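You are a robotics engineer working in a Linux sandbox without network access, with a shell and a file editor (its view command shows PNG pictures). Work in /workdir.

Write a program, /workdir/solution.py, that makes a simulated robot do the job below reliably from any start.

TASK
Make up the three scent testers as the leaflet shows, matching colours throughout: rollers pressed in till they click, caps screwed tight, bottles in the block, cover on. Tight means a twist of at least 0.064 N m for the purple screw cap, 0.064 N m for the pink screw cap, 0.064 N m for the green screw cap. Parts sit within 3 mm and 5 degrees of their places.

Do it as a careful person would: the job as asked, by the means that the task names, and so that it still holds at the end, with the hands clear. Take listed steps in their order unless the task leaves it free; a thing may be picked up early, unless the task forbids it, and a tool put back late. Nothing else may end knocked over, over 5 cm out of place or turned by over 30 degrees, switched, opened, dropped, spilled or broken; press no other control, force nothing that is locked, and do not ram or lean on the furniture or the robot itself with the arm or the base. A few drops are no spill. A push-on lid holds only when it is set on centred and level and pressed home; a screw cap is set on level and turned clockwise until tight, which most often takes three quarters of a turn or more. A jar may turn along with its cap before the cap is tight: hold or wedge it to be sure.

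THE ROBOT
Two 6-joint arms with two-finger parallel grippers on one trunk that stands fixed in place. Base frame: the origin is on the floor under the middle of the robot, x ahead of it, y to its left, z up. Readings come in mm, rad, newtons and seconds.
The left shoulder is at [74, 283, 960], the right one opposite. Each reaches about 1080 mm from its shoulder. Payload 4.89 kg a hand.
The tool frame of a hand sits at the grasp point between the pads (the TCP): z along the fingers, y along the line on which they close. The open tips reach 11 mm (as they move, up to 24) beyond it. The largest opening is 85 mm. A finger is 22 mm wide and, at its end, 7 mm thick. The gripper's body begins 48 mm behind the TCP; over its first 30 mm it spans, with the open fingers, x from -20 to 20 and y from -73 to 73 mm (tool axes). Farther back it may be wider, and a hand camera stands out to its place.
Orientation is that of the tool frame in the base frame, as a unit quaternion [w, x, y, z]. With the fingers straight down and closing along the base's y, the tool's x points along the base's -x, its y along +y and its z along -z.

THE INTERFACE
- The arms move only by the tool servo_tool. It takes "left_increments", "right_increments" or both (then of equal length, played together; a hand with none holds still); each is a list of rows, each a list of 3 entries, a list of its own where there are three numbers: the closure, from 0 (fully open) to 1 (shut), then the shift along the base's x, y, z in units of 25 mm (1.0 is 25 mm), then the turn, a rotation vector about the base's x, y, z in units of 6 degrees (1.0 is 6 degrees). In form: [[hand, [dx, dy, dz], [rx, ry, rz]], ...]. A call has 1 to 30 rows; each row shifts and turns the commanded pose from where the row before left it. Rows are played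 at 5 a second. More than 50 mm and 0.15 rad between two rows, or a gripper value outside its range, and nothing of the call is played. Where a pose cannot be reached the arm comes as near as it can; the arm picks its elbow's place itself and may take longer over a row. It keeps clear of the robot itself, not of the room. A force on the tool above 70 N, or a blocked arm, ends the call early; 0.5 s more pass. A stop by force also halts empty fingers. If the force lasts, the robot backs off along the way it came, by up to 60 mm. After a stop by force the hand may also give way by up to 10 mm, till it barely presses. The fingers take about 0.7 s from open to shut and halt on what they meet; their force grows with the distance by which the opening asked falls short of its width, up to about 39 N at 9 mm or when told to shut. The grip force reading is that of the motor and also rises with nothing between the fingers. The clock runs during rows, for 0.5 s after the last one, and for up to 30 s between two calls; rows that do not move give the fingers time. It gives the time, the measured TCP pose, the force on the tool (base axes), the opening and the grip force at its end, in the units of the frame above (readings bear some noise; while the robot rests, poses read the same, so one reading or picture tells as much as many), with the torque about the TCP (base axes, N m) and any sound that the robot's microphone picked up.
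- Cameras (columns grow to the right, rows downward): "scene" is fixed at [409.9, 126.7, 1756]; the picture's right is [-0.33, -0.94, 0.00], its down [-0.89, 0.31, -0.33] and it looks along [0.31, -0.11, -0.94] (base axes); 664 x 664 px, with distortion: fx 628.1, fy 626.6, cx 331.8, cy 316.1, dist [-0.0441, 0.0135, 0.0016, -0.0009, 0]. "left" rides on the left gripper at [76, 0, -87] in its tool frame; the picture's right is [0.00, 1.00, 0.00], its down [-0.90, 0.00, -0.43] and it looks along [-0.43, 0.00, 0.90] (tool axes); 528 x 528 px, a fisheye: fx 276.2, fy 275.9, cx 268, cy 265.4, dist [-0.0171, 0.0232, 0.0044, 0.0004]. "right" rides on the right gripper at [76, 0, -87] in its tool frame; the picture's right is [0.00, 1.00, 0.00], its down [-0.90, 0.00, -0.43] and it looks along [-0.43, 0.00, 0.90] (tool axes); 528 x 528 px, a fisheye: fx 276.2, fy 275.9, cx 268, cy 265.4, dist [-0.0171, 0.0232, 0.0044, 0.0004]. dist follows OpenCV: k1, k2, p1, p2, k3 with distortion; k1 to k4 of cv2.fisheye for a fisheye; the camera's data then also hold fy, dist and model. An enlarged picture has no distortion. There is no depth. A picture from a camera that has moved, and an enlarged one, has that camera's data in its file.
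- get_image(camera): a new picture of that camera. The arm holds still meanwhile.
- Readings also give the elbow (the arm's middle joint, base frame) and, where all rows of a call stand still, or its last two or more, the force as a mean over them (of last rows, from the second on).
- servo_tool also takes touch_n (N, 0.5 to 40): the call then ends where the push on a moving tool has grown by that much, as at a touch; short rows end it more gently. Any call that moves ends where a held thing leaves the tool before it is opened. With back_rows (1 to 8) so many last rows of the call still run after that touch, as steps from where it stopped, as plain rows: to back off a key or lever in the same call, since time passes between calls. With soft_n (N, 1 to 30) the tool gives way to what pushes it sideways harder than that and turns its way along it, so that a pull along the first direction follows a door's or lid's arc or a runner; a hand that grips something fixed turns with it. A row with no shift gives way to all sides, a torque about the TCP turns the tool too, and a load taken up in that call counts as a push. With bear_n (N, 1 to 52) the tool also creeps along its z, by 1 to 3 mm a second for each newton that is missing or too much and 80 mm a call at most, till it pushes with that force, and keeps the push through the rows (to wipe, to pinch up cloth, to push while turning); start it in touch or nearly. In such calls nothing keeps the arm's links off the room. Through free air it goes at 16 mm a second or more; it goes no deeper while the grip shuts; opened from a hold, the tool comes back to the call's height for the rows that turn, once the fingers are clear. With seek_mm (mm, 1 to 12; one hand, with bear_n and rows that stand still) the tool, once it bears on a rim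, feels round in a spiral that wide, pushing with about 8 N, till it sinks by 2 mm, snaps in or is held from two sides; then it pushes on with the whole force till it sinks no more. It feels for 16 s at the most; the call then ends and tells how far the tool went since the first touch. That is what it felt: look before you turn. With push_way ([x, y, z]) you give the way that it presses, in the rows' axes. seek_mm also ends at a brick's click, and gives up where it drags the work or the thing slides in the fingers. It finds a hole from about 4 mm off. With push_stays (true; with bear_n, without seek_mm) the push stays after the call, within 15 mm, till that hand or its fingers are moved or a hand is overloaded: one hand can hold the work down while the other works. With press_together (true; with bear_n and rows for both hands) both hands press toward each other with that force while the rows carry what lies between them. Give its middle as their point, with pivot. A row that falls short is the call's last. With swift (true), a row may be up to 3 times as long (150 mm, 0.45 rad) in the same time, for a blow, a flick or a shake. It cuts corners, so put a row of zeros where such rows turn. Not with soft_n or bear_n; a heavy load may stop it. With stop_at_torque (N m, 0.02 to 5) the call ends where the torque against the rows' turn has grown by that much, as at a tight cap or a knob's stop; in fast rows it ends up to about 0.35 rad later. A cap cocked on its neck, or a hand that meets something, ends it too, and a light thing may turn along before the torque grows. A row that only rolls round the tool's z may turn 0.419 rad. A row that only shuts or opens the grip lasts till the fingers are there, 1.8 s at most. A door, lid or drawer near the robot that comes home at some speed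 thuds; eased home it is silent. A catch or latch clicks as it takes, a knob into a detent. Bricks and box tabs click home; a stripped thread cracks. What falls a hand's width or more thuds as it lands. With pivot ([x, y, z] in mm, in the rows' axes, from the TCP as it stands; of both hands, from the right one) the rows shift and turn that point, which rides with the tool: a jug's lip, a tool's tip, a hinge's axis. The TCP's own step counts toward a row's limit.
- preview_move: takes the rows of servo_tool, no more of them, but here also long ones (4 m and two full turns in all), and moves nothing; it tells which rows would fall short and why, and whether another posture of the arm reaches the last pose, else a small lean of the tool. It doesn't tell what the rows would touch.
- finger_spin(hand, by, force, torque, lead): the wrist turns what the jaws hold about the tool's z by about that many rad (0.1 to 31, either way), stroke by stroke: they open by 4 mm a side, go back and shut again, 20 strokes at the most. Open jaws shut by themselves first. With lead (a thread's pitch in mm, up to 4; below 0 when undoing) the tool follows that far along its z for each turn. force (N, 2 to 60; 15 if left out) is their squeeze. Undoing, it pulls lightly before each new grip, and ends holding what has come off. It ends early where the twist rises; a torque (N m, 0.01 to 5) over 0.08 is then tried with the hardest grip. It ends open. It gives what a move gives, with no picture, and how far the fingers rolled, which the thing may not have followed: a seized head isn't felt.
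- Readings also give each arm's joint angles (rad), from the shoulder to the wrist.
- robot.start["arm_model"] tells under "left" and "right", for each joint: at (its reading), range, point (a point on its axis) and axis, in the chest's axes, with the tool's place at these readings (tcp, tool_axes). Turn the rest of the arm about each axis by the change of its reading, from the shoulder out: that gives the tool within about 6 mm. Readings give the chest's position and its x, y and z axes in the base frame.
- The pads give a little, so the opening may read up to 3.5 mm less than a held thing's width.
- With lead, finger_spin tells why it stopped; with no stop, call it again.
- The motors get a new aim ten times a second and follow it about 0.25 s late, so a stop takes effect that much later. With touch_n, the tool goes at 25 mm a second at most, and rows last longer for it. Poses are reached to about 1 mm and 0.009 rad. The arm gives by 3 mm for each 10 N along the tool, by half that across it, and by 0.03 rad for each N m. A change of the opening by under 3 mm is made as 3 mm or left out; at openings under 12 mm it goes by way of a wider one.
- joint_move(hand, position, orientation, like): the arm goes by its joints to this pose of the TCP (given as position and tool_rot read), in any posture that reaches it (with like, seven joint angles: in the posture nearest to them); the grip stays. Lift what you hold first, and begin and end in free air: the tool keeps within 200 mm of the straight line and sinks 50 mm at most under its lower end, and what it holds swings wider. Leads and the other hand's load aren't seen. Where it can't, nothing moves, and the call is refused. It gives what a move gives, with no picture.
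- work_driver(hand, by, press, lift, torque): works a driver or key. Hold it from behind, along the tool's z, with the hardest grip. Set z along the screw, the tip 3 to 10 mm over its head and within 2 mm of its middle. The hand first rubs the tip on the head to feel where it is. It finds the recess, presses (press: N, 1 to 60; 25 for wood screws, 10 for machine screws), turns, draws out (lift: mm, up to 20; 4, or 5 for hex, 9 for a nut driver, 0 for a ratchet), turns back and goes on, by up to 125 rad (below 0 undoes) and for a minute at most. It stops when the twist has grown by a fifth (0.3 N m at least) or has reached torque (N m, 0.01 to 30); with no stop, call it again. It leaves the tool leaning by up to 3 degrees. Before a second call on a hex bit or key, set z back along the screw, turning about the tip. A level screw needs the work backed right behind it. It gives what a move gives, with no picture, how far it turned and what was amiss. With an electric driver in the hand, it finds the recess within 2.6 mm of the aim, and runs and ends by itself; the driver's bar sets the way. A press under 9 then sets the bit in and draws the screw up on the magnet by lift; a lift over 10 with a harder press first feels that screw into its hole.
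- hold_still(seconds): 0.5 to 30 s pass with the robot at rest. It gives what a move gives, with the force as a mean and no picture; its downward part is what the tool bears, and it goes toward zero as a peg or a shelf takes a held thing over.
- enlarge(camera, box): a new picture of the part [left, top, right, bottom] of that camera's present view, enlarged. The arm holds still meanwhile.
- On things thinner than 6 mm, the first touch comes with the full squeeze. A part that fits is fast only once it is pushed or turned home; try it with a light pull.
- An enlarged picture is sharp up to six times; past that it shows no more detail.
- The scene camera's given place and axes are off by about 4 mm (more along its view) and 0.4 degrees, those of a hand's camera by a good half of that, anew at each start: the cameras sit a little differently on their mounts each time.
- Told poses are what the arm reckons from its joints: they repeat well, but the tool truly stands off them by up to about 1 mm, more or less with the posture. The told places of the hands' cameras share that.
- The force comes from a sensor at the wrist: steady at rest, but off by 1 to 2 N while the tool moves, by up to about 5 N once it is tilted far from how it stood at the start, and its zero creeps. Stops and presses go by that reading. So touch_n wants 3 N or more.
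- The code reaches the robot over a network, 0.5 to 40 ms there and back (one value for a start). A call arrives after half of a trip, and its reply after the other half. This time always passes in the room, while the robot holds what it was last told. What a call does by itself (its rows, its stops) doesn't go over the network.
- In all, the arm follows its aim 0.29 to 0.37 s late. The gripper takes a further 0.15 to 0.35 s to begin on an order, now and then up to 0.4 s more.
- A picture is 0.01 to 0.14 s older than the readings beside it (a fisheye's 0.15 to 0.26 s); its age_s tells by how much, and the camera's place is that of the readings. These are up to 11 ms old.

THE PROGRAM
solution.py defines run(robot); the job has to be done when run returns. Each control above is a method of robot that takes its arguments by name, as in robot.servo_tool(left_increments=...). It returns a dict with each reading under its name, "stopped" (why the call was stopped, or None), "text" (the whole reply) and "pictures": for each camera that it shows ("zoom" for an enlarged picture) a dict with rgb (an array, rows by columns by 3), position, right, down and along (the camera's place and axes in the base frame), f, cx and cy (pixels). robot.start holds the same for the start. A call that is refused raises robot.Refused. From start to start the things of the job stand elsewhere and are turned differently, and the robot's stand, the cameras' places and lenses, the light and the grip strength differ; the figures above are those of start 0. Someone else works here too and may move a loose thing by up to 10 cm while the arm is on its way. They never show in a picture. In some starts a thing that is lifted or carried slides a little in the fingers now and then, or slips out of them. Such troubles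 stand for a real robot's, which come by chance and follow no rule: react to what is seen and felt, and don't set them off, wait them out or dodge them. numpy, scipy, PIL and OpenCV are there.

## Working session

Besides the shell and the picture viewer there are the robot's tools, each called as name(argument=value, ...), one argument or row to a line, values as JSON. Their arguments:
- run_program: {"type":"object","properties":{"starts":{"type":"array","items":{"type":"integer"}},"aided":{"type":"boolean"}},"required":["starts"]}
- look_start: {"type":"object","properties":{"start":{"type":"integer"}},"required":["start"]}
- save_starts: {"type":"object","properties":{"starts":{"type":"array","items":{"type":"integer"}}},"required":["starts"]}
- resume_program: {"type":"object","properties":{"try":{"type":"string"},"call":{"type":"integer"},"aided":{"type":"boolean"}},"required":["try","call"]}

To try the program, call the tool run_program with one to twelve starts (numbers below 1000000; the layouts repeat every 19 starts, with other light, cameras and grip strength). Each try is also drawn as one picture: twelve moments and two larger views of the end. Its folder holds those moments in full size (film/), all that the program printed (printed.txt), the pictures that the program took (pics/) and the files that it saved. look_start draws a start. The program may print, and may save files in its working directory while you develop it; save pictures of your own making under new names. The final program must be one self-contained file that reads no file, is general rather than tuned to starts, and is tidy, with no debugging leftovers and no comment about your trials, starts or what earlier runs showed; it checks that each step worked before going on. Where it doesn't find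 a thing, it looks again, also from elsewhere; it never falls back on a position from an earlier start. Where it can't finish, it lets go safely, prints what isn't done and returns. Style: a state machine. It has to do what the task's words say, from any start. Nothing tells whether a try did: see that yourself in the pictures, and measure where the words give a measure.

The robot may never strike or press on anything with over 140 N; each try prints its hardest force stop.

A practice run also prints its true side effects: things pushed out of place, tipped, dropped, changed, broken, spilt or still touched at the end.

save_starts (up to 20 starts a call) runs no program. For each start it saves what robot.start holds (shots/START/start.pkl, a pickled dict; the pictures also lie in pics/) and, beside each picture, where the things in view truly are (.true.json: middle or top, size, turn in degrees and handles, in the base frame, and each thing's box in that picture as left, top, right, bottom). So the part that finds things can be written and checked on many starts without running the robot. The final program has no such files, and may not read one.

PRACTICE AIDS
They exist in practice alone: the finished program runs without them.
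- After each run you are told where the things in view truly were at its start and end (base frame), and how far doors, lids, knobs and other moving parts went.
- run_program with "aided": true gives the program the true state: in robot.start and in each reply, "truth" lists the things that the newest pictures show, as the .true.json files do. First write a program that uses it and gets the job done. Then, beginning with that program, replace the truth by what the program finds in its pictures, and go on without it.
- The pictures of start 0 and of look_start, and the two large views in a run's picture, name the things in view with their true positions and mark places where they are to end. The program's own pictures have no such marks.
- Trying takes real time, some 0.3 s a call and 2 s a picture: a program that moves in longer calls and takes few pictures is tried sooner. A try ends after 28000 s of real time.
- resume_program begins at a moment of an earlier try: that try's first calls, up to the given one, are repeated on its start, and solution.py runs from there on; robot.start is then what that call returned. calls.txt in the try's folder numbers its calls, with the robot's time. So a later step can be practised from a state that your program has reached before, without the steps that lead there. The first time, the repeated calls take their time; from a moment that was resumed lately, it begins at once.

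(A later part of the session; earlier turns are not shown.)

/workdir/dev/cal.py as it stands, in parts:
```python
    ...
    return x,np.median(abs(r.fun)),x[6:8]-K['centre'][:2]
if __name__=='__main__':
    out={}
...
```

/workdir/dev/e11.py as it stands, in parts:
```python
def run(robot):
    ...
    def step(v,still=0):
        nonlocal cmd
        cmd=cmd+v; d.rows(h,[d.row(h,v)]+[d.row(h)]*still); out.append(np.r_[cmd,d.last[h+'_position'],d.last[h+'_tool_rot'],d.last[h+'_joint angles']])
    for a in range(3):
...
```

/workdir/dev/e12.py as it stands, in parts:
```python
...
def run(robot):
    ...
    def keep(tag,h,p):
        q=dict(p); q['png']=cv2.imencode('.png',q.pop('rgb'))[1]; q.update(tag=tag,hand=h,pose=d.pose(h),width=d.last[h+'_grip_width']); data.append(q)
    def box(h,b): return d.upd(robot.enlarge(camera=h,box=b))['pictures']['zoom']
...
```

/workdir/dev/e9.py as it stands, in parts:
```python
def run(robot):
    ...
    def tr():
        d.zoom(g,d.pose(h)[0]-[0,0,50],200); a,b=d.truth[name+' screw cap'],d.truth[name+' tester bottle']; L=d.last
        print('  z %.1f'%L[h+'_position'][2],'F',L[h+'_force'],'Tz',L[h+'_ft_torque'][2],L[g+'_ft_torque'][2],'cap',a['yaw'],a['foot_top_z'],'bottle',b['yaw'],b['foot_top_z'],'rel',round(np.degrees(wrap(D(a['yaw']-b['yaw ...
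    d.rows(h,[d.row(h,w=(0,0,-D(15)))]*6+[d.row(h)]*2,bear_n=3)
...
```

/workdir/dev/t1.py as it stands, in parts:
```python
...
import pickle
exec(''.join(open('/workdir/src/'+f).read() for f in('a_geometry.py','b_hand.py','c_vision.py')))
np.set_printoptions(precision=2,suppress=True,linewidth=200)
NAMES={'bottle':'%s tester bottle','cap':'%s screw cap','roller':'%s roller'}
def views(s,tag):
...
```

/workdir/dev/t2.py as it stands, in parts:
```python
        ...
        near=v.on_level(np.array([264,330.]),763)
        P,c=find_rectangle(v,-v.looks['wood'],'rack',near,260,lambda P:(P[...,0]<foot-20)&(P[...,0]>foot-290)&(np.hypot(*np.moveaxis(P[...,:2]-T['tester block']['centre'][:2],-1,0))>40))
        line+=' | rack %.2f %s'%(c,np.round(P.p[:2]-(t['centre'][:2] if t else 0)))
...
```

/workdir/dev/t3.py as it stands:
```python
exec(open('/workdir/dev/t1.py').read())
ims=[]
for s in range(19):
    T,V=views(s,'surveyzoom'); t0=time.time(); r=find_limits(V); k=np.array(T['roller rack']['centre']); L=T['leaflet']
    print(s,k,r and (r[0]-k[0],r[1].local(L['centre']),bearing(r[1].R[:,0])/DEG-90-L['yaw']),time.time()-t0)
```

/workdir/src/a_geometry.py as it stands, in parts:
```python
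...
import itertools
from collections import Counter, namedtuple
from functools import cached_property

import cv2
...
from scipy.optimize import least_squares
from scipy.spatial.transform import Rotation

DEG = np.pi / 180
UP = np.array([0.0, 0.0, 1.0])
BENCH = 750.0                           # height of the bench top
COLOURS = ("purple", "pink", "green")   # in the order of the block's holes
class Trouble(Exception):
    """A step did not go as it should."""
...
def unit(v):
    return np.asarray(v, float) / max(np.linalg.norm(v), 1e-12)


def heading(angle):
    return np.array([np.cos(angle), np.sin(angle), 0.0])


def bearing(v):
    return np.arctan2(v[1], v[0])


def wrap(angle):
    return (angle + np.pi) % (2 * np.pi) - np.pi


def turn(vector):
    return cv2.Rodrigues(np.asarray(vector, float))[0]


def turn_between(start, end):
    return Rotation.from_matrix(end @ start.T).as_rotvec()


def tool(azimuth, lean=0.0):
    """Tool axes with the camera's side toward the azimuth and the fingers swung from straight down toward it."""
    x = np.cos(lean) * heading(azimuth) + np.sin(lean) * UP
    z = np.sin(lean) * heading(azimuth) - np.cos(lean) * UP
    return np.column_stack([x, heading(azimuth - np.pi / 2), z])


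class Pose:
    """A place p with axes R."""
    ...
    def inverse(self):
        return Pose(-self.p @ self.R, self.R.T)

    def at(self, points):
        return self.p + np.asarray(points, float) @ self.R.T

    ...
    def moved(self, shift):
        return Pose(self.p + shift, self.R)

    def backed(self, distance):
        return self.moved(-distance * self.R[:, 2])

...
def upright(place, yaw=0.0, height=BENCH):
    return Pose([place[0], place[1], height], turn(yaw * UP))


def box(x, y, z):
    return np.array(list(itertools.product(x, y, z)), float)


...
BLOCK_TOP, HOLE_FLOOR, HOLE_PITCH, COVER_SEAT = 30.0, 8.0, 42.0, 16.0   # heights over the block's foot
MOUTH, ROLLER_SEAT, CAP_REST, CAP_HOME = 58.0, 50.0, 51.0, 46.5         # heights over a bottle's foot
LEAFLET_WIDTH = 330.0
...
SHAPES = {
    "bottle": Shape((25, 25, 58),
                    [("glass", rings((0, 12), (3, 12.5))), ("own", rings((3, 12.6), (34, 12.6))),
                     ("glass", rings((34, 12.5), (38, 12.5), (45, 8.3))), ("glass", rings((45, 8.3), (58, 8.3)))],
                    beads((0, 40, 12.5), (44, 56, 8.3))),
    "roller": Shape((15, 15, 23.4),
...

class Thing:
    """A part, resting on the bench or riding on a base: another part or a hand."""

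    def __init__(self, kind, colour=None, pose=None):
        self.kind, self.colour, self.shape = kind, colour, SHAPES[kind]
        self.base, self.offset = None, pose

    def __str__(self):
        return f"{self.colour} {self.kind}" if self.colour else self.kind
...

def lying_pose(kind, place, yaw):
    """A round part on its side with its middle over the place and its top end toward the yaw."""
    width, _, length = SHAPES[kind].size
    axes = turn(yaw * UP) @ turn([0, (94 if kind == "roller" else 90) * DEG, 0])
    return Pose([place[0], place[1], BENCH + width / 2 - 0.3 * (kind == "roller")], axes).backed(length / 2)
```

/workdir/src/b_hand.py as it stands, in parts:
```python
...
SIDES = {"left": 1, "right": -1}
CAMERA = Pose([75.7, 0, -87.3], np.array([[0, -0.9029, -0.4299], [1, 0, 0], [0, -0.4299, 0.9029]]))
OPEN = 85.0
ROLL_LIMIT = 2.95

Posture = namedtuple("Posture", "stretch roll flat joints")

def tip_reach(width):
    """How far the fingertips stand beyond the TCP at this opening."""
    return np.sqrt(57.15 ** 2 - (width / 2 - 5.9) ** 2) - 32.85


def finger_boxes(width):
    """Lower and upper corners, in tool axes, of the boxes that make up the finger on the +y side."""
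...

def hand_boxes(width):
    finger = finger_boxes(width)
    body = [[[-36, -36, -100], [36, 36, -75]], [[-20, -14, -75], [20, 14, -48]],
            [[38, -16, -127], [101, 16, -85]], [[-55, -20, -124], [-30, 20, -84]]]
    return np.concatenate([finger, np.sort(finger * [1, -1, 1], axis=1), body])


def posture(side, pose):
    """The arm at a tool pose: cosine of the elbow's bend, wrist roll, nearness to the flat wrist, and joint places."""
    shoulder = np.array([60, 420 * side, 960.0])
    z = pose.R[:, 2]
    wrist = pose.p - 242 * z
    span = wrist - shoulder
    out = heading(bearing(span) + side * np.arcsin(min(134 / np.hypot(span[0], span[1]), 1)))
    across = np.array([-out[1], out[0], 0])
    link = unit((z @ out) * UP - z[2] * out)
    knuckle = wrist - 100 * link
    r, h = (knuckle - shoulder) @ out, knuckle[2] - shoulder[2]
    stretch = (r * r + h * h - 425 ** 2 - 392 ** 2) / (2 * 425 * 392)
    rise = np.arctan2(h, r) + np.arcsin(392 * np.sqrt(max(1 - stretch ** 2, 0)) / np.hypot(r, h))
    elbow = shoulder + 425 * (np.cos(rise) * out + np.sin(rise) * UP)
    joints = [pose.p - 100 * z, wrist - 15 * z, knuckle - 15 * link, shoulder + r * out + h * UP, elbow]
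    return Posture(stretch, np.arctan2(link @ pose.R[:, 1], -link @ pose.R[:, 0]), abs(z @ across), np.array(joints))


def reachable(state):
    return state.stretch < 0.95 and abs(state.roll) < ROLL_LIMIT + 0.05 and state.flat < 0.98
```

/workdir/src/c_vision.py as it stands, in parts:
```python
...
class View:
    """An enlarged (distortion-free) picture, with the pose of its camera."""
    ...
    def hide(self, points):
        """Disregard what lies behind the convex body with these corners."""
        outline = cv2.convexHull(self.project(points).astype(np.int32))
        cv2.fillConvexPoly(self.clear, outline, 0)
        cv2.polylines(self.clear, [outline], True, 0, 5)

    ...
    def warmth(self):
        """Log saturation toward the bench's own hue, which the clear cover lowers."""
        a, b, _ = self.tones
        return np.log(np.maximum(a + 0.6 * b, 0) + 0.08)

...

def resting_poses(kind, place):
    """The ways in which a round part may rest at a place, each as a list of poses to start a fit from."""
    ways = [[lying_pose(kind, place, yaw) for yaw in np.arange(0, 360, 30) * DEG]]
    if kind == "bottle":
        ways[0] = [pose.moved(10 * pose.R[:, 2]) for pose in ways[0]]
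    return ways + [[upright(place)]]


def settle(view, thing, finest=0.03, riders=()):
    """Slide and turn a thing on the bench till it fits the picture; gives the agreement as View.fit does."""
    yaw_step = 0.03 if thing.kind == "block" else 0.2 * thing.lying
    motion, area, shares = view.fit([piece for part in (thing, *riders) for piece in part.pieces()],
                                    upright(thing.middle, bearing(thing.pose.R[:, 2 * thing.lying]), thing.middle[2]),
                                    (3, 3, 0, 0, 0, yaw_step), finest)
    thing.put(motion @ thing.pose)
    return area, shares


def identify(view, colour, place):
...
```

```bash
cd /workdir && python3 - <<'E'
import re
s=open('src/b_hand.py').read()
i=s.index('def posture(')
s=s[:i]+'''def posture(side, pose):
    """The arm at a tool pose: reach to spare and its direction, wrist roll, nearness to the flat wrist, joint places."""
    shoulder = np.array([60, 420 * side, 960.0])
    z = pose.R[:, 2]
    wrist = pose.p - 242 * z
    span = wrist - shoulder
    out = heading(bearing(span) + side * np.arcsin(min(134 / np.hypot(span[0], span[1]), 1)))
    link = unit((z @ out) * UP - z[2] * out)
    knuckle = wrist - 100 * link
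    r, h = (knuckle - shoulder) @ out, knuckle[2] - shoulder[2]
    rise = np.arctan2(h, r) + np.arccos(min((r * r + h * h + 425 ** 2 - 392 ** 2) / (850 * np.hypot(r, h)), 1))
    elbow = shoulder + 425 * (np.cos(rise) * out + np.sin(rise) * UP)
    joints = [pose.p - 125 * z, wrist - 15 * z, knuckle - 15 * link, shoulder + r * out + h * UP, elbow]
    return Posture(np.sqrt(REACH ** 2 - h * h) - r, out, np.arctan2(link @ pose.R[:, 1], -link @ pose.R[:, 0]),
                   abs(z[1] * out[0] - z[0] * out[1]), np.array(joints))


def link_balls(joints):
    """Balls that cover the arm from behind the gripper to the elbow."""
    return np.vstack([np.column_stack([np.linspace(a, b, count), np.full(count, radius)])
                      for a, b, count, radius in zip(joints, joints[1:], (4, 4, 4, 10), (42, 46, 48, 52))])


def coordinates(side, pose):
    """Place, azimuth, slant and lean of a tool pose, with the azimuth counted along the wrist's range."""
    angles = Rotation.from_matrix(pose.R @ tool(0).T).as_euler("ZXY")
    near = np.pi - posture(side, pose).roll
    return np.array([*pose.p, near + wrap(angles[0] - near), *angles[1:]])


def within_reach(side, numbers):
    """The tool pose with these coordinates, drawn in as far as the arm's length asks."""
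    pose = Pose(numbers[:3], Rotation.from_euler("ZXY", numbers[3:]).as_matrix() @ tool(0))
    arm = posture(side, pose)
    return pose.moved(arm.out * min(arm.slack + 2, 0))
'''
s=s.replace('''ROLL_LIMIT = 2.95
''','''REACH = 807.0           # from the shoulder to the wrist, with the elbow still a little bent
ROLL_LIMIT = 3.0
''').replace('"stretch roll flat joints"','"slack out roll flat joints"')
s=s.replace('''def hand_boxes(width):''','''@lru_cache(maxsize=None)
def hand_boxes(width):''')
s=s.replace('''def posture(side''','''def hand_corners(width):
    return np.array([box(*limits.T) for limits in hand_boxes(width)])


def posture(side''').replace('def hand_corners','@lru_cache(maxsize=None)\ndef hand_corners')
open('src/b_hand.py','w').write(s)
s=open('src/a_geometry.py').read()
s=s.replace('from functools import cached_property','from functools import cached_property, lru_cache').replace('from scipy.spatial.transform','from scipy.spatial.distance import cdist\nfrom scipy.spatial.transform')
open('src/a_geometry.py','w').write(s)
E
ls runs/005_start0/pics runs/012_start0/pics runs/011_start0/pics | head -80; cat runs/011_start0/printed.txt | cut -c1-220 | head -50
```

```text
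runs/005_start0/pics:
089_right.json
089_right.png
090_scene.json
090_scene.png
097_zoom.json
097_zoom.png
100_zoom.json
100_zoom.png
111_zoom.json
111_zoom.png
114_zoom.json
114_zoom.png
117_zoom.json
117_zoom.png
125_zoom.json
125_zoom.png
129_zoom.json
129_zoom.png
130_scene.json
130_scene.png
135_zoom.json
135_zoom.png
141_zoom.json
141_zoom.png
147_zoom.json
147_zoom.png
152_zoom.json
152_zoom.png
157_zoom.json
157_zoom.png

runs/011_start0/pics:
320_right.json
320_right.png
321_left.json
321_left.png
324_scene.json
324_scene.png
329_zoom.json
329_zoom.png
331_zoom.json
331_zoom.png
333_zoom.json
333_zoom.png
335_zoom.json
335_zoom.png
337_zoom.json
337_zoom.png
339_zoom.json
339_zoom.png
341_zoom.json
341_zoom.png
343_zoom.json
343_zoom.png
346_zoom.json
346_zoom.png
348_zoom.json
348_zoom.png
350_zoom.json
350_zoom.png
352_zoom.json
352_zoom.png
354_zoom.json
354_zoom.png
356_zoom.json
356_zoom.png
358_zoom.json
358_zoom.png
360_zoom.json
360_zoom.png
362_zoom.json
362_zoom.png
364_zoom.json
364_zoom.png

runs/012_start0/pics:
090_scene.json
090_scene.png
094_zoom.json
jaw 34 34.6 0.0
jaw 0 22.3 38.6
jaw 50 50.4 0.1
{'az': np.float64(0.154607035485743), 'elbow': np.float64(1.0772960913075385), 'c': np.float64(0.4737113716797277), 'roll': np.float64(1.5732883370292363), 'w1': array([ 751.80082932, -312.18228487,  916.22121626]), 'q6'
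 322.6 [791.1, 82.2, 930.4] F [0.0, 0.6, -0.1] T [-0.09, 0.01, 0.0] w 22.3 38.9
 322.6 [793.7, 69.4, 865.7] F [-3.3, -1.1, -1.0] T [0.16, -0.07, -0.38] w 50.4 0.1
jaw 0 24.8 38.8
 325.9 [790.9, 82.2, 930.4] F [-0.9, 0.3, -0.1] T [-0.08, 0.02, 0.0] w 22.3 38.1
 325.9 [793.8, 69.4, 865.7] F [-3.2, -1.0, -1.3] T [0.18, -0.07, -0.45] w 24.8 38.9
  z 930.3 F [0.7, 0.2, 0.0] Tz 0.04 -0.42 cap -120.0 [890.0, 921.0] bottle -147.0 [843.0, 901.0] rel 27 tool 130
  z 930.2 F [0.0, 0.3, 0.3] Tz 0.06 -0.42 cap -125.0 [890.0, 921.0] bottle -147.0 [843.0, 901.0] rel 22 tool 125
  z 930.2 F [-0.1, 0.0, 0.7] Tz 0.09 -0.49 cap -130.0 [890.0, 921.0] bottle -147.0 [843.0, 901.0] rel 17 tool 120
  z 930.1 F [0.3, 0.5, 0.0] Tz 0.12 -0.53 cap -136.0 [890.0, 921.0] bottle -147.0 [843.0, 901.0] rel 11 tool 115
  z 930.1 F [0.3, -0.1, 0.4] Tz 0.11 -0.47 cap -141.0 [890.0, 921.0] bottle -147.0 [843.0, 901.0] rel 6 tool 110
  z 930.2 F [1.1, 0.0, -0.6] Tz 0.33 -0.69 cap -143.0 [890.0, 921.0] bottle -148.0 [843.0, 902.0] rel 5 tool 106
  z 930.1 F [0.6, 1.2, 1.2] Tz 0.31 -0.7 cap -143.0 [890.0, 921.0] bottle -148.0 [843.0, 901.0] rel 5 tool 100
  z 930.2 F [2.9, 1.5, 0.4] Tz 0.23 -0.57 cap -142.0 [890.0, 921.0] bottle -148.0 [843.0, 902.0] rel 6 tool 95
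  z 930.1 F [1.3, 1.7, 0.3] Tz 0.13 -0.5 cap -142.0 [890.0, 921.0] bottle -148.0 [843.0, 902.0] rel 6 tool 90
  z 930.1 F [1.2, 0.2, 0.4] Tz 0.15 -0.49 cap -142.0 [890.0, 921.0] bottle -148.0 [843.0, 901.0] rel 6 tool 85
  z 930.1 F [2.8, 0.6, 0.3] Tz 0.35 -0.67 cap -143.0 [890.0, 921.0] bottle -148.0 [843.0, 901.0] rel 5 tool 80
  z 930.2 F [3.0, -0.3, -0.2] Tz 0.43 -0.77 cap -145.0 [890.0, 921.0] bottle -150.0 [843.0, 902.0] rel 5 tool 75
  z 930.2 F [3.1, -0.5, 0.5] Tz 0.3 -0.6 cap -150.0 [890.0, 921.0] bottle -156.0 [843.0, 902.0] rel 6 tool 70
  z 930.7 F [3.8, -1.0, -0.1] Tz 0.46 -0.83 cap -154.0 [890.0, 922.0] bottle -160.0 [844.0, 902.0] rel 6 tool 66
  z 930.5 F [4.2, -0.4, 0.2] Tz 0.35 -0.69 cap -154.0 [890.0, 922.0] bottle -160.0 [843.0, 902.0] rel 6 tool 60
  z 930.4 F [4.2, -0.6, 0.2] Tz 0.26 -0.61 cap -154.0 [890.0, 921.0] bottle -159.0 [843.0, 902.0] rel 5 tool 55
  z 930.4 F [3.8, -0.9, 0.2] Tz 0.17 -0.55 cap -154.0 [890.0, 921.0] bottle -159.0 [843.0, 902.0] rel 5 tool 50
  z 930.4 F [3.0, -1.0, 0.0] Tz 0.1 -0.48 cap -154.0 [890.0, 921.0] bottle -159.0 [843.0, 902.0] rel 5 tool 45
```

```bash
cd /workdir && python3 - <<'E'
s=open('src/a_geometry.py').read()
i=s.index('class Thing:'); j=s.index('def lying_pose')
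s=s[:i]+'''SUNK = {"bottle": BLOCK_TOP - HOLE_FLOOR, "roller": MOUTH - ROLLER_SEAT}   # how much of a seated part is out of sight

# low: how far over the part's foot the fingers end; width: gripped; opening: to go round it;
# leans of the tool against the part's axis: to take it standing, to take it lying, and only to set it elsewhere
Grip = namedtuple("Grip", "low width opening standing lying makeshift")
GRIPS = {
    "bottle": Grip(46, 16.3, 30, (0, 15, 30), (76, 62, 50), (90, -90)),
    "tester": Grip(CAP_HOME + 19, 22.4, 32, (0, 15), (76, 62, 50), (90, -90)),
    "roller": Grip(7.5, 13.9, 25, (0,), (78, 74), (94, -94, 106, -106, -82)),
    "cap": Grip(5, 22.4, 33, (0, 20), (72, 60, 48), (90, -90, 112, -112, -68)),
    "cover": Grip(58, 54, 74, (0, 12, -12, 22, -22), (), ()),
    "block": Grip(20, 50, 74, (0, 12, -12, 22, -22), (), ()),
}


class Thing:
    """A part that rests on the bench or rides on a base (another part or a hand); its pose is None while unknown."""

    def __init__(self, kind, colour=None):
        self.kind, self.colour, self.shape, self.grip = kind, colour, SHAPES[kind], GRIPS.get(kind)
        self.base, self.offset, self.riders = None, None, []

    def __str__(self):
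        return f"{self.colour} {self.kind}" if self.colour else self.kind

    @property
    def pose(self):
        return self.offset if self.base is None else self.base.pose and self.base.pose @ self.offset

    @property
    def middle(self):
        return self.pose.at(UP * self.shape.size[2] / 2)

    @property
    def lying(self):
        return abs(self.pose.R[2, 2]) < 0.5

    def put(self, pose, base=None):
        if self.base:
            self.base.riders.remove(self)
        if base:
            base.riders.append(self)
        self.base, self.offset = base, base.pose.inverse() @ pose if base else pose

    def group(self):
        return [self] + [part for rider in self.riders for part in rider.group()]

    def corners(self):
        x, y, z = self.shape.size
        return self.pose.at(box((-x / 2, x / 2), (-y / 2, y / 2), (0, z)))

    def pieces(self):
        seated = isinstance(self.base, Thing)
        if seated and self.kind == "roller" and len(self.base.riders) > 1:
            return []
        floor, pose = [-np.inf, -np.inf, SUNK.get(self.kind, 0) * seated], self.pose
        return [(self.colour if look == "own" else look, pose.at(np.maximum(points, floor)))
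                for look, points in self.shape.skin]

    def balls(self):
        return np.column_stack([self.pose.at(self.shape.bulk[:, :3]), self.shape.bulk[:, 3]])


'''+s[j:]
s=s.replace('''}


SUNK''','''}
SUNK''')
s=s.replace('from collections import Counter, namedtuple\n','from collections import Counter, namedtuple\nfrom contextlib import contextmanager\n')
s+='''

def resting_poses(kind, place):
    """The ways in which a round part may rest at a place: a list of lying poses and one of standing poses."""
    lying = [lying_pose(kind, place, yaw) for yaw in np.arange(0, 360, 30) * DEG]
    return [pose.moved(10 * pose.R[:, 2] * (kind == "bottle")) for pose in lying], [upright(place)]


@contextmanager
def supposing(thing, pose):
    """Have a loose thing at a pose for a while."""
    before = thing.offset
    thing.offset = pose
    try:
        yield
    finally:
        thing.offset = before
'''
open('src/a_geometry.py','w').write(s)
E
cat > src/d_arm.py <<'E'


# ---------------------------------------------------------------------------------------------- moving

STILL = (np.zeros(3), np.zeros(3))
STRIDE, STRIDE_ANGLE = 42.0, 0.14   # the most that one row shifts and turns


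class Arm:
    """One arm with its hand and camera."""

    def __init__(self, robot, name):
        self.robot, self.name, self.side = robot, name, SIDES[name]
        self.home = Pose([480, 450 * self.side, 1050], tool(np.pi))
        self.mount, self.riders = CAMERA, []
        self.closure, self.steady, self.sounds = 0.0, True, []
        self.note(robot.start)

    @property
    def load(self):
        return self.riders[0] if self.riders else None

    def note(self, reply):
        axes = Rotation.from_quat(np.roll(reply[f"{self.name}_tool_rot"], -1)).as_matrix()
        self.pose = Pose(reply[f"{self.name}_position"], axes)
        self.width = reply[f"{self.name}_grip_width"]
        self.force = np.array(reply[f"{self.name}_force"])
        self.twist = reply[f"{self.name}_ft_torque"][2]
        if reply.get("heard"):
            self.sounds.append(str(reply["heard"]))

    def balls(self):
        hand = self.pose.at(np.vstack([box(*np.linspace(*limits, 3).T) for limits in hand_boxes(int(self.width))]))
        return np.vstack([link_balls(posture(self.side, self.pose).joints), np.insert(hand, 3, 6, axis=1)])

    def play(self, steps, **options):
        """Run steps (shift, turn); gives why they were stopped, or None. A load that got away is trouble."""
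        rows = [[self.closure, (shift / 25).tolist(), (angle / (6 * DEG)).tolist()] for shift, angle in steps]
        self.steady = len(steps) > 1 and steps[-1] is steps[-2] is STILL
        for first in range(0, len(rows), 30):
            reply = self.robot.servo_tool(**{f"{self.name}_increments": rows[first:first + 30]}, **options)
            self.note(reply)
            load = self.load
            if load and self.width < load.grip.width / 2:
                load.put(None)
                raise Trouble(f"the {load} slipped out of the fingers")
            if reply["stopped"]:
                self.steady = False
                return reply["stopped"]
        return None

    def steps(self, poses, stride=STRIDE):
        steps = []
        for before, after in zip([self.pose, *poses], poses):
            shift, angle = after.p - before.p, turn_between(before.R, after.R)
            count = int(max(np.linalg.norm(shift) / stride, np.linalg.norm(angle) / STRIDE_ANGLE)) + 1
            steps += [(shift / count, angle / count)] * count
        return steps

    def follow(self, poses):
        """Pass through poses in free air and come to rest."""
        stopped = self.play(self.steps(poses) + [STILL, STILL])
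        miss = np.linalg.norm(poses[-1].p - self.pose.p) + 100 * np.linalg.norm(turn_between(self.pose.R, poses[-1].R))
        if stopped or miss > 25:
            raise Trouble(f"the {self.name} arm did not get through: {stopped or 'it fell short'}")

    def feel(self, goal, stride=3.0, touch=4.0):
        """Go straight to a pose unless something is touched; tells whether it was."""
        return bool(self.play(self.steps([goal], stride), touch_n=touch))

    def approach(self, goal):
        """Like feel, but slowing down and making up for its errors toward the end."""
        way = unit(goal.p - self.pose.p)
        for short, stride in ((10.4, 5.5), (5.2, 3.2), (0, 3.2)):
            if (goal.p - self.pose.p) @ way > short + 2 and self.feel(goal.moved(-short * way), stride):
                return True
        return False

    def bear(self, force, **options):
        """Push straight down."""
        return self.play([STILL] * 6, bear_n=force, **options)

    def open_to(self, width):
        self.closure = 1 - width / OPEN
        self.play([STILL])

    def picture(self, window):
        if not self.steady:
            self.play([STILL, STILL])
        return self.robot.enlarge(camera=self.name, box=[int(edge) for edge in window])["pictures"]["zoom"]

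    def view(self, window):
        """An enlarged picture of a window of the camera's view, in which the hand itself is disregarded."""
        picture = self.picture(window)
        axes = Rotation.from_matrix(np.column_stack([picture[key] for key in ("right", "down", "along")])).as_matrix()
        hand = Pose(self.pose.p, axes @ CAMERA.R.T)
        view = View(picture, hand @ self.mount)
        for corners in hand_corners(round(self.width))[:9]:
            view.hide(hand.at(corners))
        return view

    def look(self, point, radius):
        """A view of what lies within a radius of a point."""
        x, y, z = (self.pose @ self.mount).local(point)
        half = np.clip(FISHEYE_F * np.arctan(radius / np.linalg.norm([x, y, z])), 44, 170)
        centre = FISHEYE_CENTRE + FISHEYE_F * np.arctan2(np.hypot(x, y), z) * unit([x, y])
        centre = np.clip(centre, half, FISHEYE_SIZE - half)
        return self.view([*(centre - half), *(centre + half)])
E
cat > src/e_planning.py <<'E'


# ---------------------------------------------------------------------------------------------- planning

HOVER = 45.0   # how far before a grip the hand stops to look

Seat = namedtuple("Seat", "base offset depth")   # where a part goes, and how far it sinks to get there
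Plan = namedtuple("Plan", "score arm thing lean spin seat")


def seat_pose(seat):
    return seat.base.pose @ seat.offset if seat.base else seat.offset


def spun(pose, spin):
    return pose @ Pose(R=turn(spin * UP))


def spins(kind, pose, lean):
    """The turns about a part's own axis that leave it as it is and that suit a grip with this lean."""
    if kind in ("block", "cover"):
        return [0, np.pi]
    if abs(pose.R[2, 2]) < 0.5:
        return [np.pi * (lean < 0)]
    return np.arange(0, 360, 8) * DEG


@lru_cache(maxsize=None)
def grip_pose(kind, grip, lean):
    """The tool's pose in a part's frame. At a strong lean the fingers end just short of the bench under a lying part."""
    axes, reach = tool(0, lean * DEG), tip_reach(grip.width)
    tips, past = box((-11, 11), (0,), (reach,)), 11.0
    for _ in range(3):
        pose = Pose((past - reach) * axes[:, 2], axes)
        pose = pose.moved(UP * (grip.low - pose.at(tips)[:, 2].min()))
        if abs(lean) > 40:
            lying = spun(lying_pose(kind, (0, 0), 0), np.pi * (lean < 0)) @ pose
            past = min(past + (lying.at(tips)[:, 2].min() - BENCH - 0.7) / -lying.R[2, 2], 11)
    return pose


class Clearance:
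    """The room that an arm has among the bench, the things on it but some, and further balls."""

    def __init__(self, world, arm, apart=(), *further):
        self.side, self.edge = arm.side, world.edge
        apart = [*apart, *(arm.load.group() if arm.load else ())]
        self.balls = np.vstack([world.backdrop, *further,
                                *(thing.balls() for thing in world.things if thing.pose and thing not in apart)])

    def over_bench(self, points):
        return np.hypot(np.maximum(self.edge - points[:, 0], 0), np.maximum(points[:, 2] - BENCH, 0))

    def between(self, balls):
        return (cdist(balls[:, :3], self.balls[:, :3]) - balls[:, 3:] - self.balls[:, 3]).min()

    def gap(self, pose, width, load=None):
        """The least distance of arm, hand and load (balls in tool axes) from anything; -inf if out of reach."""
        arm = posture(self.side, pose)
        if arm.slack < -2.5 or abs(arm.roll) > ROLL_LIMIT or arm.flat > 0.985:
            return -np.inf
        rounds = link_balls(arm.joints)
        if load is not None:
            rounds = np.vstack([rounds, np.column_stack([pose.at(load[:, :3]), load[:, 3]])])
        boxes, corners = hand_boxes(int(width)), hand_corners(int(width))
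        near = self.balls[np.linalg.norm(self.balls[:, :3] - pose.backed(55).p, axis=1) < 160]
        local = pose.local(near[:, :3])[:, None]
        outside = np.maximum(np.maximum(boxes[:, 0] - local, local - boxes[:, 1]), 0)
        return min(self.between(rounds), (self.over_bench(rounds) - rounds[:, 3]).min(),
                   (np.linalg.norm(outside, axis=2) - near[:, 3:]).min(initial=99),
                   self.over_bench(pose.at(corners[4:].reshape(-1, 3))).min() - 4)

    def score(self, poses, width):
        """How good a series of tool poses is: by the room round them, the reach to spare and the wrist's ease."""
        least = 10.0
        for pose in poses:
            least = min(least, self.gap(pose, width))
            if least < 1:
                return -np.inf
        arms = [posture(self.side, pose) for pose in poses]
        slack = min(arm.slack for arm in arms)
        return -np.inf if slack < 0 else least + min(slack, 30) / 10 - 0.3 * abs(arms[0].roll) ** 2


class World:
    """What is known of the bench and the things on it."""

    def __init__(self):
        self.edge, self.leaflet, self.backdrop = 400.0, None, np.array([[2000, 0, 0, 0]])
        self.block, self.cover, self.rack = Thing("block"), Thing("cover"), Thing("rack")
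        self.bottles, self.rollers, self.caps = ({colour: Thing(kind, colour) for colour in COLOURS}
                                                 for kind in ("bottle", "roller", "cap"))
        self.things = [self.block, self.cover, self.rack,
                       *self.bottles.values(), *self.rollers.values(), *self.caps.values()]

    def set_limits(self, edge, leaflet):
        """Take the leaflet's face, and a wall before the clutter behind it, as things to keep away from."""
        across, up = np.meshgrid(np.linspace(-0.5, 0.5, 18) * LEAFLET_WIDTH, np.linspace(0, 1, 14))
        face = np.column_stack([4 + 89 * up.ravel(), across.ravel(), 239 * up.ravel(), np.full(up.size, 14)])
        wall = np.insert(box((190,), np.arange(-800, 801, 50), np.arange(20, 221, 50)), 3, 40, axis=1)
        self.edge, self.leaflet, self.backdrop = edge, leaflet, np.vstack([face, wall])
        self.backdrop[:, :3] = leaflet.at(self.backdrop[:, :3])

    def in_bounds(self, points):
        """Whether points lie over the part of the bench that is worked on."""
        local = self.leaflet.local(points)
        return (points[..., 0] > self.edge - 5) & (local[..., 0] < np.where(abs(local[..., 1]) < 230, 0, 110))

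    def seat(self, thing):
        if thing.kind == "bottle":
            return Seat(self.block, Pose([(COLOURS.index(thing.colour) - 1) * HOLE_PITCH, 0, HOLE_FLOOR]), SUNK["bottle"])
        if thing.kind == "cover":
            return Seat(self.block, Pose(UP * COVER_SEAT), 70.0)
        return Seat(self.bottles[thing.colour], Pose(UP * CAP_REST), 7.0 if thing.kind == "roller" else 22.5)

    def is_free(self, thing, pose, margin):
        """Whether a loose thing would have room at a pose."""
        others = np.vstack([self.backdrop, *(other.balls() for other in self.things
                                             if other.pose and other not in thing.group())])
        balls = np.column_stack([pose.at(thing.shape.bulk[:, :3]), thing.shape.bulk[:, 3]])
        return (balls[:, 0].min() > self.edge + 25 and self.in_bounds(balls[:, :3]).all()
                and (cdist(balls[:, :3], others[:, :3]) - balls[:, 3:] - others[:, 3]).min() > margin)

    def best_pick(self, arm, thing, lean):
        """Score and spin of the best way for an arm to take a thing at a lean."""
        room, grip = Clearance(self, arm, thing.group()), grip_pose(thing.kind, thing.grip, lean)
        lift = 30 + SUNK["bottle"] * (thing.base is self.block)

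        def score(spin):
            pose = spun(thing.pose, spin) @ grip
            return room.score([pose, pose.backed(HOVER), pose.backed(HOVER / 3), pose.moved(lift * UP)], thing.grip.opening)

        return max((score(spin), spin) for spin in spins(thing.kind, thing.pose, lean))

    def best_placing(self, arm, thing, lean, seat):
        """Score and spin of the best way for an arm to put a thing, held at a lean, on a seat."""
        target = [] if seat.base in (None, self.block) else seat.base.group()
        room, grip = Clearance(self, arm, thing.group() + target), grip_pose(thing.kind, thing.grip, lean)

        def score(spin):
            pose = spun(seat_pose(seat), spin) @ grip
            return room.score([pose, pose.moved(UP * max(seat.depth + 12, 32))], thing.grip.width + 8)

        return max((score(spin), spin) for spin in spins(thing.kind, seat_pose(seat), lean))

    def picks(self, arms, thing, makeshift=False):
        """The ways to take a thing as it is now, as plans without a seat."""
        leans = thing.grip.lying + thing.grip.makeshift * makeshift if thing.lying else thing.grip.standing
        ways = [(arm, lean, *self.best_pick(arm, thing, lean), rank)
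                for arm in arms for rank, lean in enumerate(leans)]
        return [Plan(score - 1.5 * rank, arm, thing, lean, spin, None)
                for arm, lean, score, spin, rank in ways if score > -np.inf]

    def plans(self, picks, seat, placing):
        """Those picks that can be completed on a seat; placing(arm, lean) gives the score of that."""
        plans = [pick._replace(score=pick.score + placing(pick.arm, pick.lean), seat=seat) for pick in picks]
        return [plan for plan in plans if plan.score > -np.inf]

    def placer(self, thing, seat):
        return lru_cache(maxsize=None)(lambda arm, lean: self.best_placing(arm, thing, lean, seat)[0])

    def direct_plans(self, arms, thing):
        seat = self.seat(thing)
        return self.plans(self.picks(arms, thing), seat, self.placer(thing, seat))

    def rests(self, thing):
        """Free poses in which a thing could wait on the bench, those handy to the block first."""
        handy = np.array([self.edge + 110, self.block.pose.p[1] / 2 if self.block.pose else 0, 0])
        spots = box(np.arange(self.edge + 50, self.leaflet.p[0] - 40, 35), np.arange(-385, 386, 35), (0,))
        for spot in sorted(spots, key=lambda spot: np.linalg.norm(spot - handy)):
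            if thing.colour is None:
                poses = [upright(spot, yaw) for yaw in np.arange(0, 180, 45) * DEG]
            else:
                poses = resting_poses(thing.kind, spot)[thing.kind == "bottle"]
            if self.is_free(thing, upright(spot), 28):
                yield from (pose for pose in poses if self.is_free(thing, pose, 18))

    def relay_plans(self, arms, thing):
        """Plans that set a thing down where it can then be taken straight to its seat."""
        picks, seat = self.picks(arms, thing, makeshift=True), self.seat(thing)
        placing, found = self.placer(thing, seat), []
        if not picks or all(placing(arm, lean) == -np.inf for arm in arms for lean in thing.grip.lying + thing.grip.standing):
            return []
        for pose in itertools.islice(self.rests(thing), 240):
            rest = Seat(None, pose, 0)
            first = self.plans(picks, rest, self.placer(thing, rest))
            with supposing(thing, pose):
                second = first and self.plans(self.picks(arms, thing), seat, placing)
            if second:
                found += [plan._replace(score=plan.score + max(then.score for then in second)) for plan in first]
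            if len({id(plan.seat) for plan in found}) > 8:
                break
        return found

    def stroke(self, arm, bottle, upper):
        """The longest clockwise series of tool poses in which an arm can turn a bottle's cap from above."""
        room = Clearance(self, arm, bottle.group())
        grip = grip_pose("bottle", GRIPS["tester"], 0).moved(UP * upper)
        poses = [Pose(bottle.pose.at(grip.p), tool(azimuth)) for azimuth in np.arange(0, 360, 7.5) * DEG]
        poses.sort(key=lambda pose: posture(arm.side, pose).roll)
        best, first = [], None
        for index, pose in enumerate(poses):
            if room.gap(pose, GRIPS["tester"].width) < 1:
                first = None
            elif room.score([pose, pose.backed(30)], GRIPS["tester"].opening - 2) > -np.inf:
                first = index if first is None else first
                best = max(best, poses[first:index + 1], key=len)
        return best

    def workable(self, arms):
        """Whether, with the block where it is, each hole can be served from above and from the side."""
        def served(arm, hole):
            room = Clearance(self, arm, [*self.block.group()[1:], *self.bottles.values()])
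            top = Pose(hole + UP * 145, tool(np.pi))
            side = (spun(Pose(hole + UP * CAP_REST), spin) @ grip_pose("roller", GRIPS["roller"], 74)
                    for spin in np.arange(0, 360, 8) * DEG)
            return room.score([top], 30) > -np.inf, any(room.score([pose, pose.moved(UP * 32)], 22) > 3 for pose in side)

        holes = [seat_pose(self.seat(bottle)).p for bottle in self.bottles.values()]
        return all(np.any([served(arm, hole) for arm in arms], axis=0).all() for hole in holes)

    def shift_plans(self, arms, works):
        """Plans that move the block as little as will do for works() to hold."""
        block, picks = self.block, self.picks(arms, self.block)
        changes = [(far * heading(way * DEG), yaw * DEG) for far in (15, 25, 35, 44, 70, 100, 130)
                   for yaw in (0, 13, -13, 26, -26) for way in (180, 150, 210, 120, 240, 90, 270)]
        for shift, yaw in changes * bool(picks):
            rest = Seat(None, upright(block.pose.p + shift, bearing(block.pose.R[:, 0]) + yaw), 0)
            plans = self.is_free(block, rest.offset, 12) and self.plans(picks, rest, self.placer(block, rest))
            with supposing(block, rest.offset):
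                if plans and works():
                    return plans
        return []

    def route(self, arm, goal, *further):
        """Tool poses that lead clear of everything from where an arm is to a goal: up, across and down."""
        room, held = Clearance(self, arm, (), *further), None
        if arm.load:
            held = np.vstack([part.balls() for part in arm.load.group()])
            held[:, :3] = arm.pose.local(held[:, :3])
        start, end = coordinates(arm.side, arm.pose), coordinates(arm.side, goal)
        snug = [min(room.gap(pose, arm.width, held) - 1.5, 3) for pose in (arm.pose, goal)]
        for back, height in itertools.product((0, 110, 220), (0, 810, 835, 860, 885, 915, 950, 1000, 1060)):
            up, over = start.copy(), end.copy()
            up[2], over[2] = max(start[2], height), max(end[2], height)
            via = (up + over) / 2 - [back, 0, 0, 0, 0, 0]
            if abs(start[5] - end[5]) > 0.6:
                flatter, steeper = sorted((start, end), key=lambda numbers: abs(numbers[5]))
                via[3:] = steeper[3], 0, flatter[5]
            poses, corners = [], [start, up, via, over, end]
            for a, b, margin in zip(corners, corners[1:], (snug[0], 12, 12, snug[1])):
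                count = int(np.ceil(max(np.linalg.norm(b[:3] - a[:3]) / 38, np.linalg.norm(b[3:] - a[3:]) / 0.135)))
                leg = [within_reach(arm.side, numbers) for numbers in np.linspace(a, b, 2 * count + 1)[1:]]
                if any(room.gap(pose, arm.width, held) < margin for pose in leg):
                    break
                poses += leg[1::2] + leg[-1:] * (b is not via or back > 0)
            else:
                return poses or [goal]
        raise Trouble(f"the {arm.name} arm finds no way")
E
python3 - <<'E'
s=open('/workdir/src/b_hand.py').read()
s=s.replace('''OPEN = 85.0
''','''FISHEYE_F, FISHEYE_CENTRE, FISHEYE_SIZE = 276.0, np.array([266.0, 265.0]), 528
OPEN = 85.0
''')
s=s.replace('''    finger = finger_boxes(width)
    body = [[[-36, -36, -100], [36, 36, -75]], [[-20, -14, -75], [20, 14, -48]],
            [[38, -16, -127], [101, 16, -85]], [[-55, -20, -124], [-30, 20, -84]]]
    return np.concatenate([finger, np.sort(finger * [1, -1, 1], axis=1), body])''','''    """The boxes of the whole hand: both fingers from their tips back, then palm, body, camera and plug."""
    finger = finger_boxes(width)
    body = [[[-20, -14, -75], [20, 14, -48]], [[-36, -36, -100], [36, 36, -75]],
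            [[38, -16, -127], [101, 16, -85]], [[-55, -20, -124], [-30, 20, -84]]]
    return np.concatenate([np.stack([finger, np.sort(finger * [1, -1, 1], axis=1)], 1).reshape(-1, 2, 3), body])''')
open('/workdir/src/b_hand.py','w').write(s)
E
cat > dev/p1.py <<'E'
import sys,time,pickle; sys.path.insert(0,'/workdir/dev')
exec(''.join(open('/workdir/src/'+f).read() for f in('a_geometry.py','b_hand.py','c_vision.py','d_arm.py','e_planning.py')))
np.set_printoptions(precision=1,suppress=True,linewidth=200)
NAMES={'bottle':'%s tester bottle','cap':'%s screw cap','roller':'%s roller','block':'tester block','cover':'clear cover','rack':'roller rack'}
import os
if not os.path.exists('/workdir/dev/truth.pkl'):
    from ds import load
    pickle.dump([load(s)['truth'] for s in range(19)],open('/workdir/dev/truth.pkl','wb'))
TRUTH=pickle.load(open('/workdir/dev/truth.pkl','rb'))
def true_pose(th,t):
    if th.kind in('roller','cap'): return lying_pose(th.kind,t['centre'],t['yaw']*DEG+np.pi*(th.kind=='cap'))
    return upright(t['centre'],t['yaw']*DEG)
def make(s):
    T=TRUTH[s]; w=World()
    for th in w.things: th.put(true_pose(th,T[NAMES[th.kind]%th.colour if th.colour else NAMES[th.kind]]))
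    L=upright(T['leaflet']['centre'],(T['leaflet']['yaw']+90)*DEG); w.set_limits(T['roller rack']['centre'][0]-(230 if s<2 else 207),L.moved(-89*L.R[:,0]))
    class R: start={h+k:v for h,sg in SIDES.items() for k,v in(('_position',[480,450*sg,1050]),('_tool_rot',[0,0,1,0]),('_grip_width',85),('_force',[0,0,0]),('_ft_torque',[0,0,0]))}
    return w,[Arm(R,h) for h in SIDES]
def run(s):
    w,arms=make(s); log=[]; t0=time.time()
    def do(p):
        a=p.arm; a.width=p.thing.grip.opening; th=p.thing; g=grip_pose(th.kind,th.grip,p.lean)
        try:
            th.put(spun(th.pose,p.spin)); pick=th.pose@g; n=len(w.route(a,pick.backed(HOVER))); a.pose=pick; th.put(th.pose,a); a.width=th.grip.width; a.pose=pick.moved(UP*25)
            sc,spin=w.best_placing(a,th,p.lean,p.seat); goal=spun(seat_pose(p.seat),spin)@g
            m=len(w.route(a,goal.moved(UP*(p.seat.depth+12)))); a.pose=goal; th.put(th.pose,p.seat.base); a.width+=8; a.pose=goal.moved(UP*max(p.seat.depth+12,32))
            k=len(w.route(a,a.home))
        except Trouble as e: print('   ',s,th,e,'held' if a.load else ''); th.put(seat_pose(p.seat),p.seat.base); n=m=0; sc=0
        a.pose=a.home
        log.append('%s%s%s:%s%d(%.0f,%.0f;%d,%d)'%('' if p.seat.base else 'RELAY-',(th.colour or '')[:2],th.kind[0].upper(),a.name[0],p.lean,p.score,sc,n,m))
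    if not w.workable(arms):
        P=w.shift_plans(arms,lambda:w.workable(arms)); b=w.block.pose
        if P: do(max(P,key=lambda p:p.score)); log.append(str(b.inverse().R@(w.block.pose.R[:,0]))+str(w.block.pose.p-b.p))
        else: log.append('NOSHIFT')
    for group in (w.bottles,w.rollers,w.caps,{0:w.cover}):
        if group.get(0):
            for b in w.bottles.values(): log.append('stroke%s'%[len(w.stroke(a,b,4.5)) for a in arms])
        for _ in range(8):
            todo=[t for t in group.values() if t.base is None]
            if not todo: break
            P=[p for t in todo for p in w.direct_plans(arms,t)] or [p for t in todo for p in w.relay_plans(arms,t)]
            if not P:
                log.append('STUCK '+str(todo[0])); todo[0].put(seat_pose(w.seat(todo[0])),w.seat(todo[0]).base); continue
            do(max(P,key=lambda p:p.score))
    print(s,'%.0fs'%(time.time()-t0),' '.join(log),flush=True)
if __name__=='__main__':
    for s in eval(sys.argv[1]): run(s)
E
export OMP_NUM_THREADS=1; (python3 dev/p1.py "range(0,19,2)" > /tmp/p0.txt 2>&1 &  python3 dev/p1.py "range(1,19,2)" > /tmp/p1.txt 2>&1; wait); cat /tmp/p0.txt /tmp/p1.txt
```

```text
0 5s grB:l0(26,13;11,12) puB:l0(26,13;9,18) piB:l0(26,13;15,11) grR:l78(26,13;17,31) puR:r78(23,13;25,50) piR:r78(23,11;13,50) puC:r72(26,13;11,29) grC:l72(24,13;17,24) piC:l72(20,8;19,40) stroke[46, 45] stroke[46, 46] stroke[45, 46] C:l0(25,12;11,23)
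2 5s grB:l0(26,13;13,14) piB:r0(26,13;15,13) puB:r0(26,13;17,12) puR:r78(26,13;11,33) grR:r78(23,13;25,49) RELAY-piR:r-94(44,13;17,15) STUCK pink roller grC:r72(25,13;15,25) piC:r72(24,12;17,25) puC:r72(24,13;23,54) stroke[46, 45] stroke[46, 45] stroke[45, 45] C:l0(25,13;15,17)
4 4s RELAY-B:r12(23,12;17,5) [-0.9 -0.4 -0. ][-13.   -7.5   0. ] puB:r0(25,12;13,12) grB:l15(23,12;13,19) piB:l15(21,11;15,21) puR:r78(26,13;19,34) RELAY-grR:r94(43,13;17,17) grR:l78(25,12;17,30) STUCK pink roller puC:r72(24,13;19,26) piC:l72(21,8;21,36) STUCK green cap stroke[0, 45] stroke[0, 45] stroke[0, 45] C:l22(19,11;15,17)
6 5s RELAY-B:l12(15,12;17,3) [-1.   0.2  0. ][-25.  -0.   0.] puB:l0(26,13;17,10) piB:l0(25,12;15,12) grB:l0(24,11;15,10) piR:r74(22,11;17,41) puR:r74(21,11;15,29) RELAY-grR:l-94(46,11;17,25) STUCK green roller piC:l72(25,12;21,27) grC:r72(24,13;19,47) RELAY-puC:r90(45,13;19,25) puC:l72(26,13;17,31) stroke[44, 0] stroke[44, 0] stroke[45, 0] C:l0(23,10;15,21)
8 4s grB:l0(26,13;13,12) piB:l0(26,13;13,12) puB:l0(25,13;19,10) piR:l78(26,13;13,26) grR:l78(26,13;19,41) puR:r78(23,13;21,29) grC:l72(25,13;13,22) puC:l72(25,13;17,41) piC:l60(14,6;21,45) stroke[46, 0] stroke[46, 0] stroke[46, 0] C:l0(26,13;13,17)
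10 5s RELAY-B:l12(21,11;17,34) [ 1.  -0.2  0. ][-15.   0.   0.] grB:l0(24,11;15,8) piB:l0(24,11;13,13) puB:l0(24,11;15,10) puR:r78(25,13;19,27) piR:r78(24,11;15,40) grR:r78(22,9;15,43) puC:r72(23,13;17,23) piC:r72(17,6;21,53) STUCK green cap stroke[45, 46] stroke[45, 0] stroke[46, 0] STUCK cover
12 5s puB:r0(26,13;17,10) grB:r0(26,13;19,12) piB:l0(26,13;15,12) grR:r74(23,13;15,36) RELAY-puR:r-94(46,13;13,23) STUCK purple roller STUCK pink roller grC:l72(25,13;15,23) piC:l72(18,6;19,42) RELAY-puC:r-90(38,12;11,23) STUCK purple cap stroke[45, 46] stroke[46, 46] stroke[46, 46] C:l0(26,13;11,15)
14 4s grB:l0(26,13;11,17) puB:r0(26,13;19,15) piB:l15(23,12;15,19) puR:r78(25,13;13,22) grR:l74(23,12;23,24) piR:l74(15,11;23,21) puC:r72(25,13;13,37) grC:r72(23,11;11,49) piC:r72(19,8;25,34) stroke[0, 45] stroke[0, 44] stroke[46, 44] C:l12(22,11;15,15)
16 6s grB:r0(26,13;15,12) puB:r0(26,13;19,10) piB:l0(26,13;11,16) puR:l78(26,13;17,30) grR:r78(25,12;11,32) RELAY-piR:r-94(44,12;15,23) STUCK pink roller piC:l72(24,11;19,34) grC:r60(16,6;13,48) RELAY-puC:l90(41,13;19,19) puC:l72(26,13;13,30) stroke[45, 46] stroke[46, 46] stroke[46, 46] C:l0(25,13;13,17)
18 4s puB:l0(26,13;13,10) piB:l0(26,13;13,12) grB:l0(26,13;17,12) puR:l78(25,13;17,43) grR:r78(20,13;21,29) piR:l78(16,11;17,27) puC:r72(24,13;19,24) grC:r72(24,13;21,48) piC:r72(19,7;15,43) stroke[46, 42] stroke[46, 45] stroke[46, 45] C:l0(25,13;15,13)
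1 5s piB:l0(26,13;13,17) grB:r0(26,13;15,12) puB:l0(25,12;13,14) puR:l78(26,13;21,29) grR:r78(26,13;17,27) RELAY-piR:r-94(46,12;15,17) STUCK pink roller grC:r72(25,12;17,32) puC:r72(18,7;21,27) piC:r72(16,4;13,24) stroke[46, 0] stroke[46, 45] stroke[46, 46] C:l0(25,13;13,15)
3 6s puB:l0(26,13;13,8) grB:l0(26,13;11,15) piB:l0(26,13;15,13) puR:l78(26,13;19,32) piR:r78(23,10;15,39) RELAY-grR:l94(46,12;23,35) grR:r78(26,13;15,35) puC:r72(23,12;23,24) piC:r72(20,8;15,45) RELAY-grC:l90(47,13;13,17) grC:l72(26,13;20,30) stroke[45, 46] stroke[46, 46] stroke[46, 46] C:l0(25,12;15,33)
5 6s puB:l0(26,13;11,12) grB:r0(26,13;15,10) piB:r0(26,13;21,15) piR:r78(26,13;11,31) puR:r78(25,13;15,50) grR:r78(24,13;21,44) grC:r72(26,13;13,33) puC:l72(25,13;24,42) piC:l72(17,8;24,46) stroke[45, 45] stroke[45, 46] stroke[45, 46] C:l0(25,12;13,21)
7 6s grB:r0(26,13;13,10) puB:l0(26,13;11,15) piB:l0(26,13;13,13) puR:r78(26,13;13,33) grR:r78(24,12;15,45) piR:l74(20,9;15,39) puC:r72(25,12;13,32) grC:l72(25,12;15,34) piC:l72(20,7;21,31) stroke[45, 45] stroke[45, 46] stroke[44, 46] C:l0(25,13;13,31)
9 5s piB:l0(26,13;17,10) puB:l0(26,13;17,10) grB:l15(23,13;19,25) piR:r74(20,11;19,27) puR:r78(20,12;19,48) RELAY-grR:r78(47,13;13,17) grR:l74(21,10;15,40) piC:r72(25,12;15,33) puC:r72(24,12;17,24) grC:l60(22,11;15,22) stroke[46, 0] stroke[46, 0] stroke[46, 0] C:l0(26,13;13,21)
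11 4s grB:l0(26,13;13,19) piB:l0(26,13;11,13) puB:l0(26,13;13,10) grR:l78(25,12;17,39) piR:r78(23,10;13,43) puR:l78(14,10;22,27) grC:r72(24,12;17,46) puC:r72(23,11;17,45) piC:l48(17,7;19,37) stroke[46, 0] stroke[46, 0] stroke[46, 0] C:l0(25,13;13,29)
13 5s piB:l0(26,13;11,10) grB:l0(26,13;11,13) puB:l0(26,13;13,10) puR:l78(24,11;15,36) piR:l74(20,11;15,49) RELAY-grR:r-94(46,12;15,22) STUCK green roller grC:r72(25,12;13,24) puC:l72(24,11;17,36) piC:r72(16,5;17,46) stroke[46, 0] stroke[46, 0] stroke[46, 0] C:l0(25,13;11,13)
15 4s grB:r0(26,13;15,10) piB:l0(26,13;11,14) puB:l0(26,13;15,10) grR:l78(26,13;21,34) puR:r78(25,13;13,39) piR:l78(16,13;23,51) grC:r72(25,13;17,24) puC:r72(25,12;13,36) piC:l72(11,4;22,31) stroke[46, 46] stroke[46, 45] stroke[46, 46] C:l0(26,13;13,15)
17 5s grB:r0(26,13;13,10) puB:r0(26,13;15,10) piB:l0(25,12;9,19) puR:r78(23,12;23,23) grR:r78(23,13;21,51) piR:r74(17,8;17,28) grC:r72(26,13;13,31) puC:r72(25,13;11,28) piC:r72(16,5;21,49) stroke[45, 45] stroke[45, 45] stroke[0, 46] C:l12(23,12;13,17)
```

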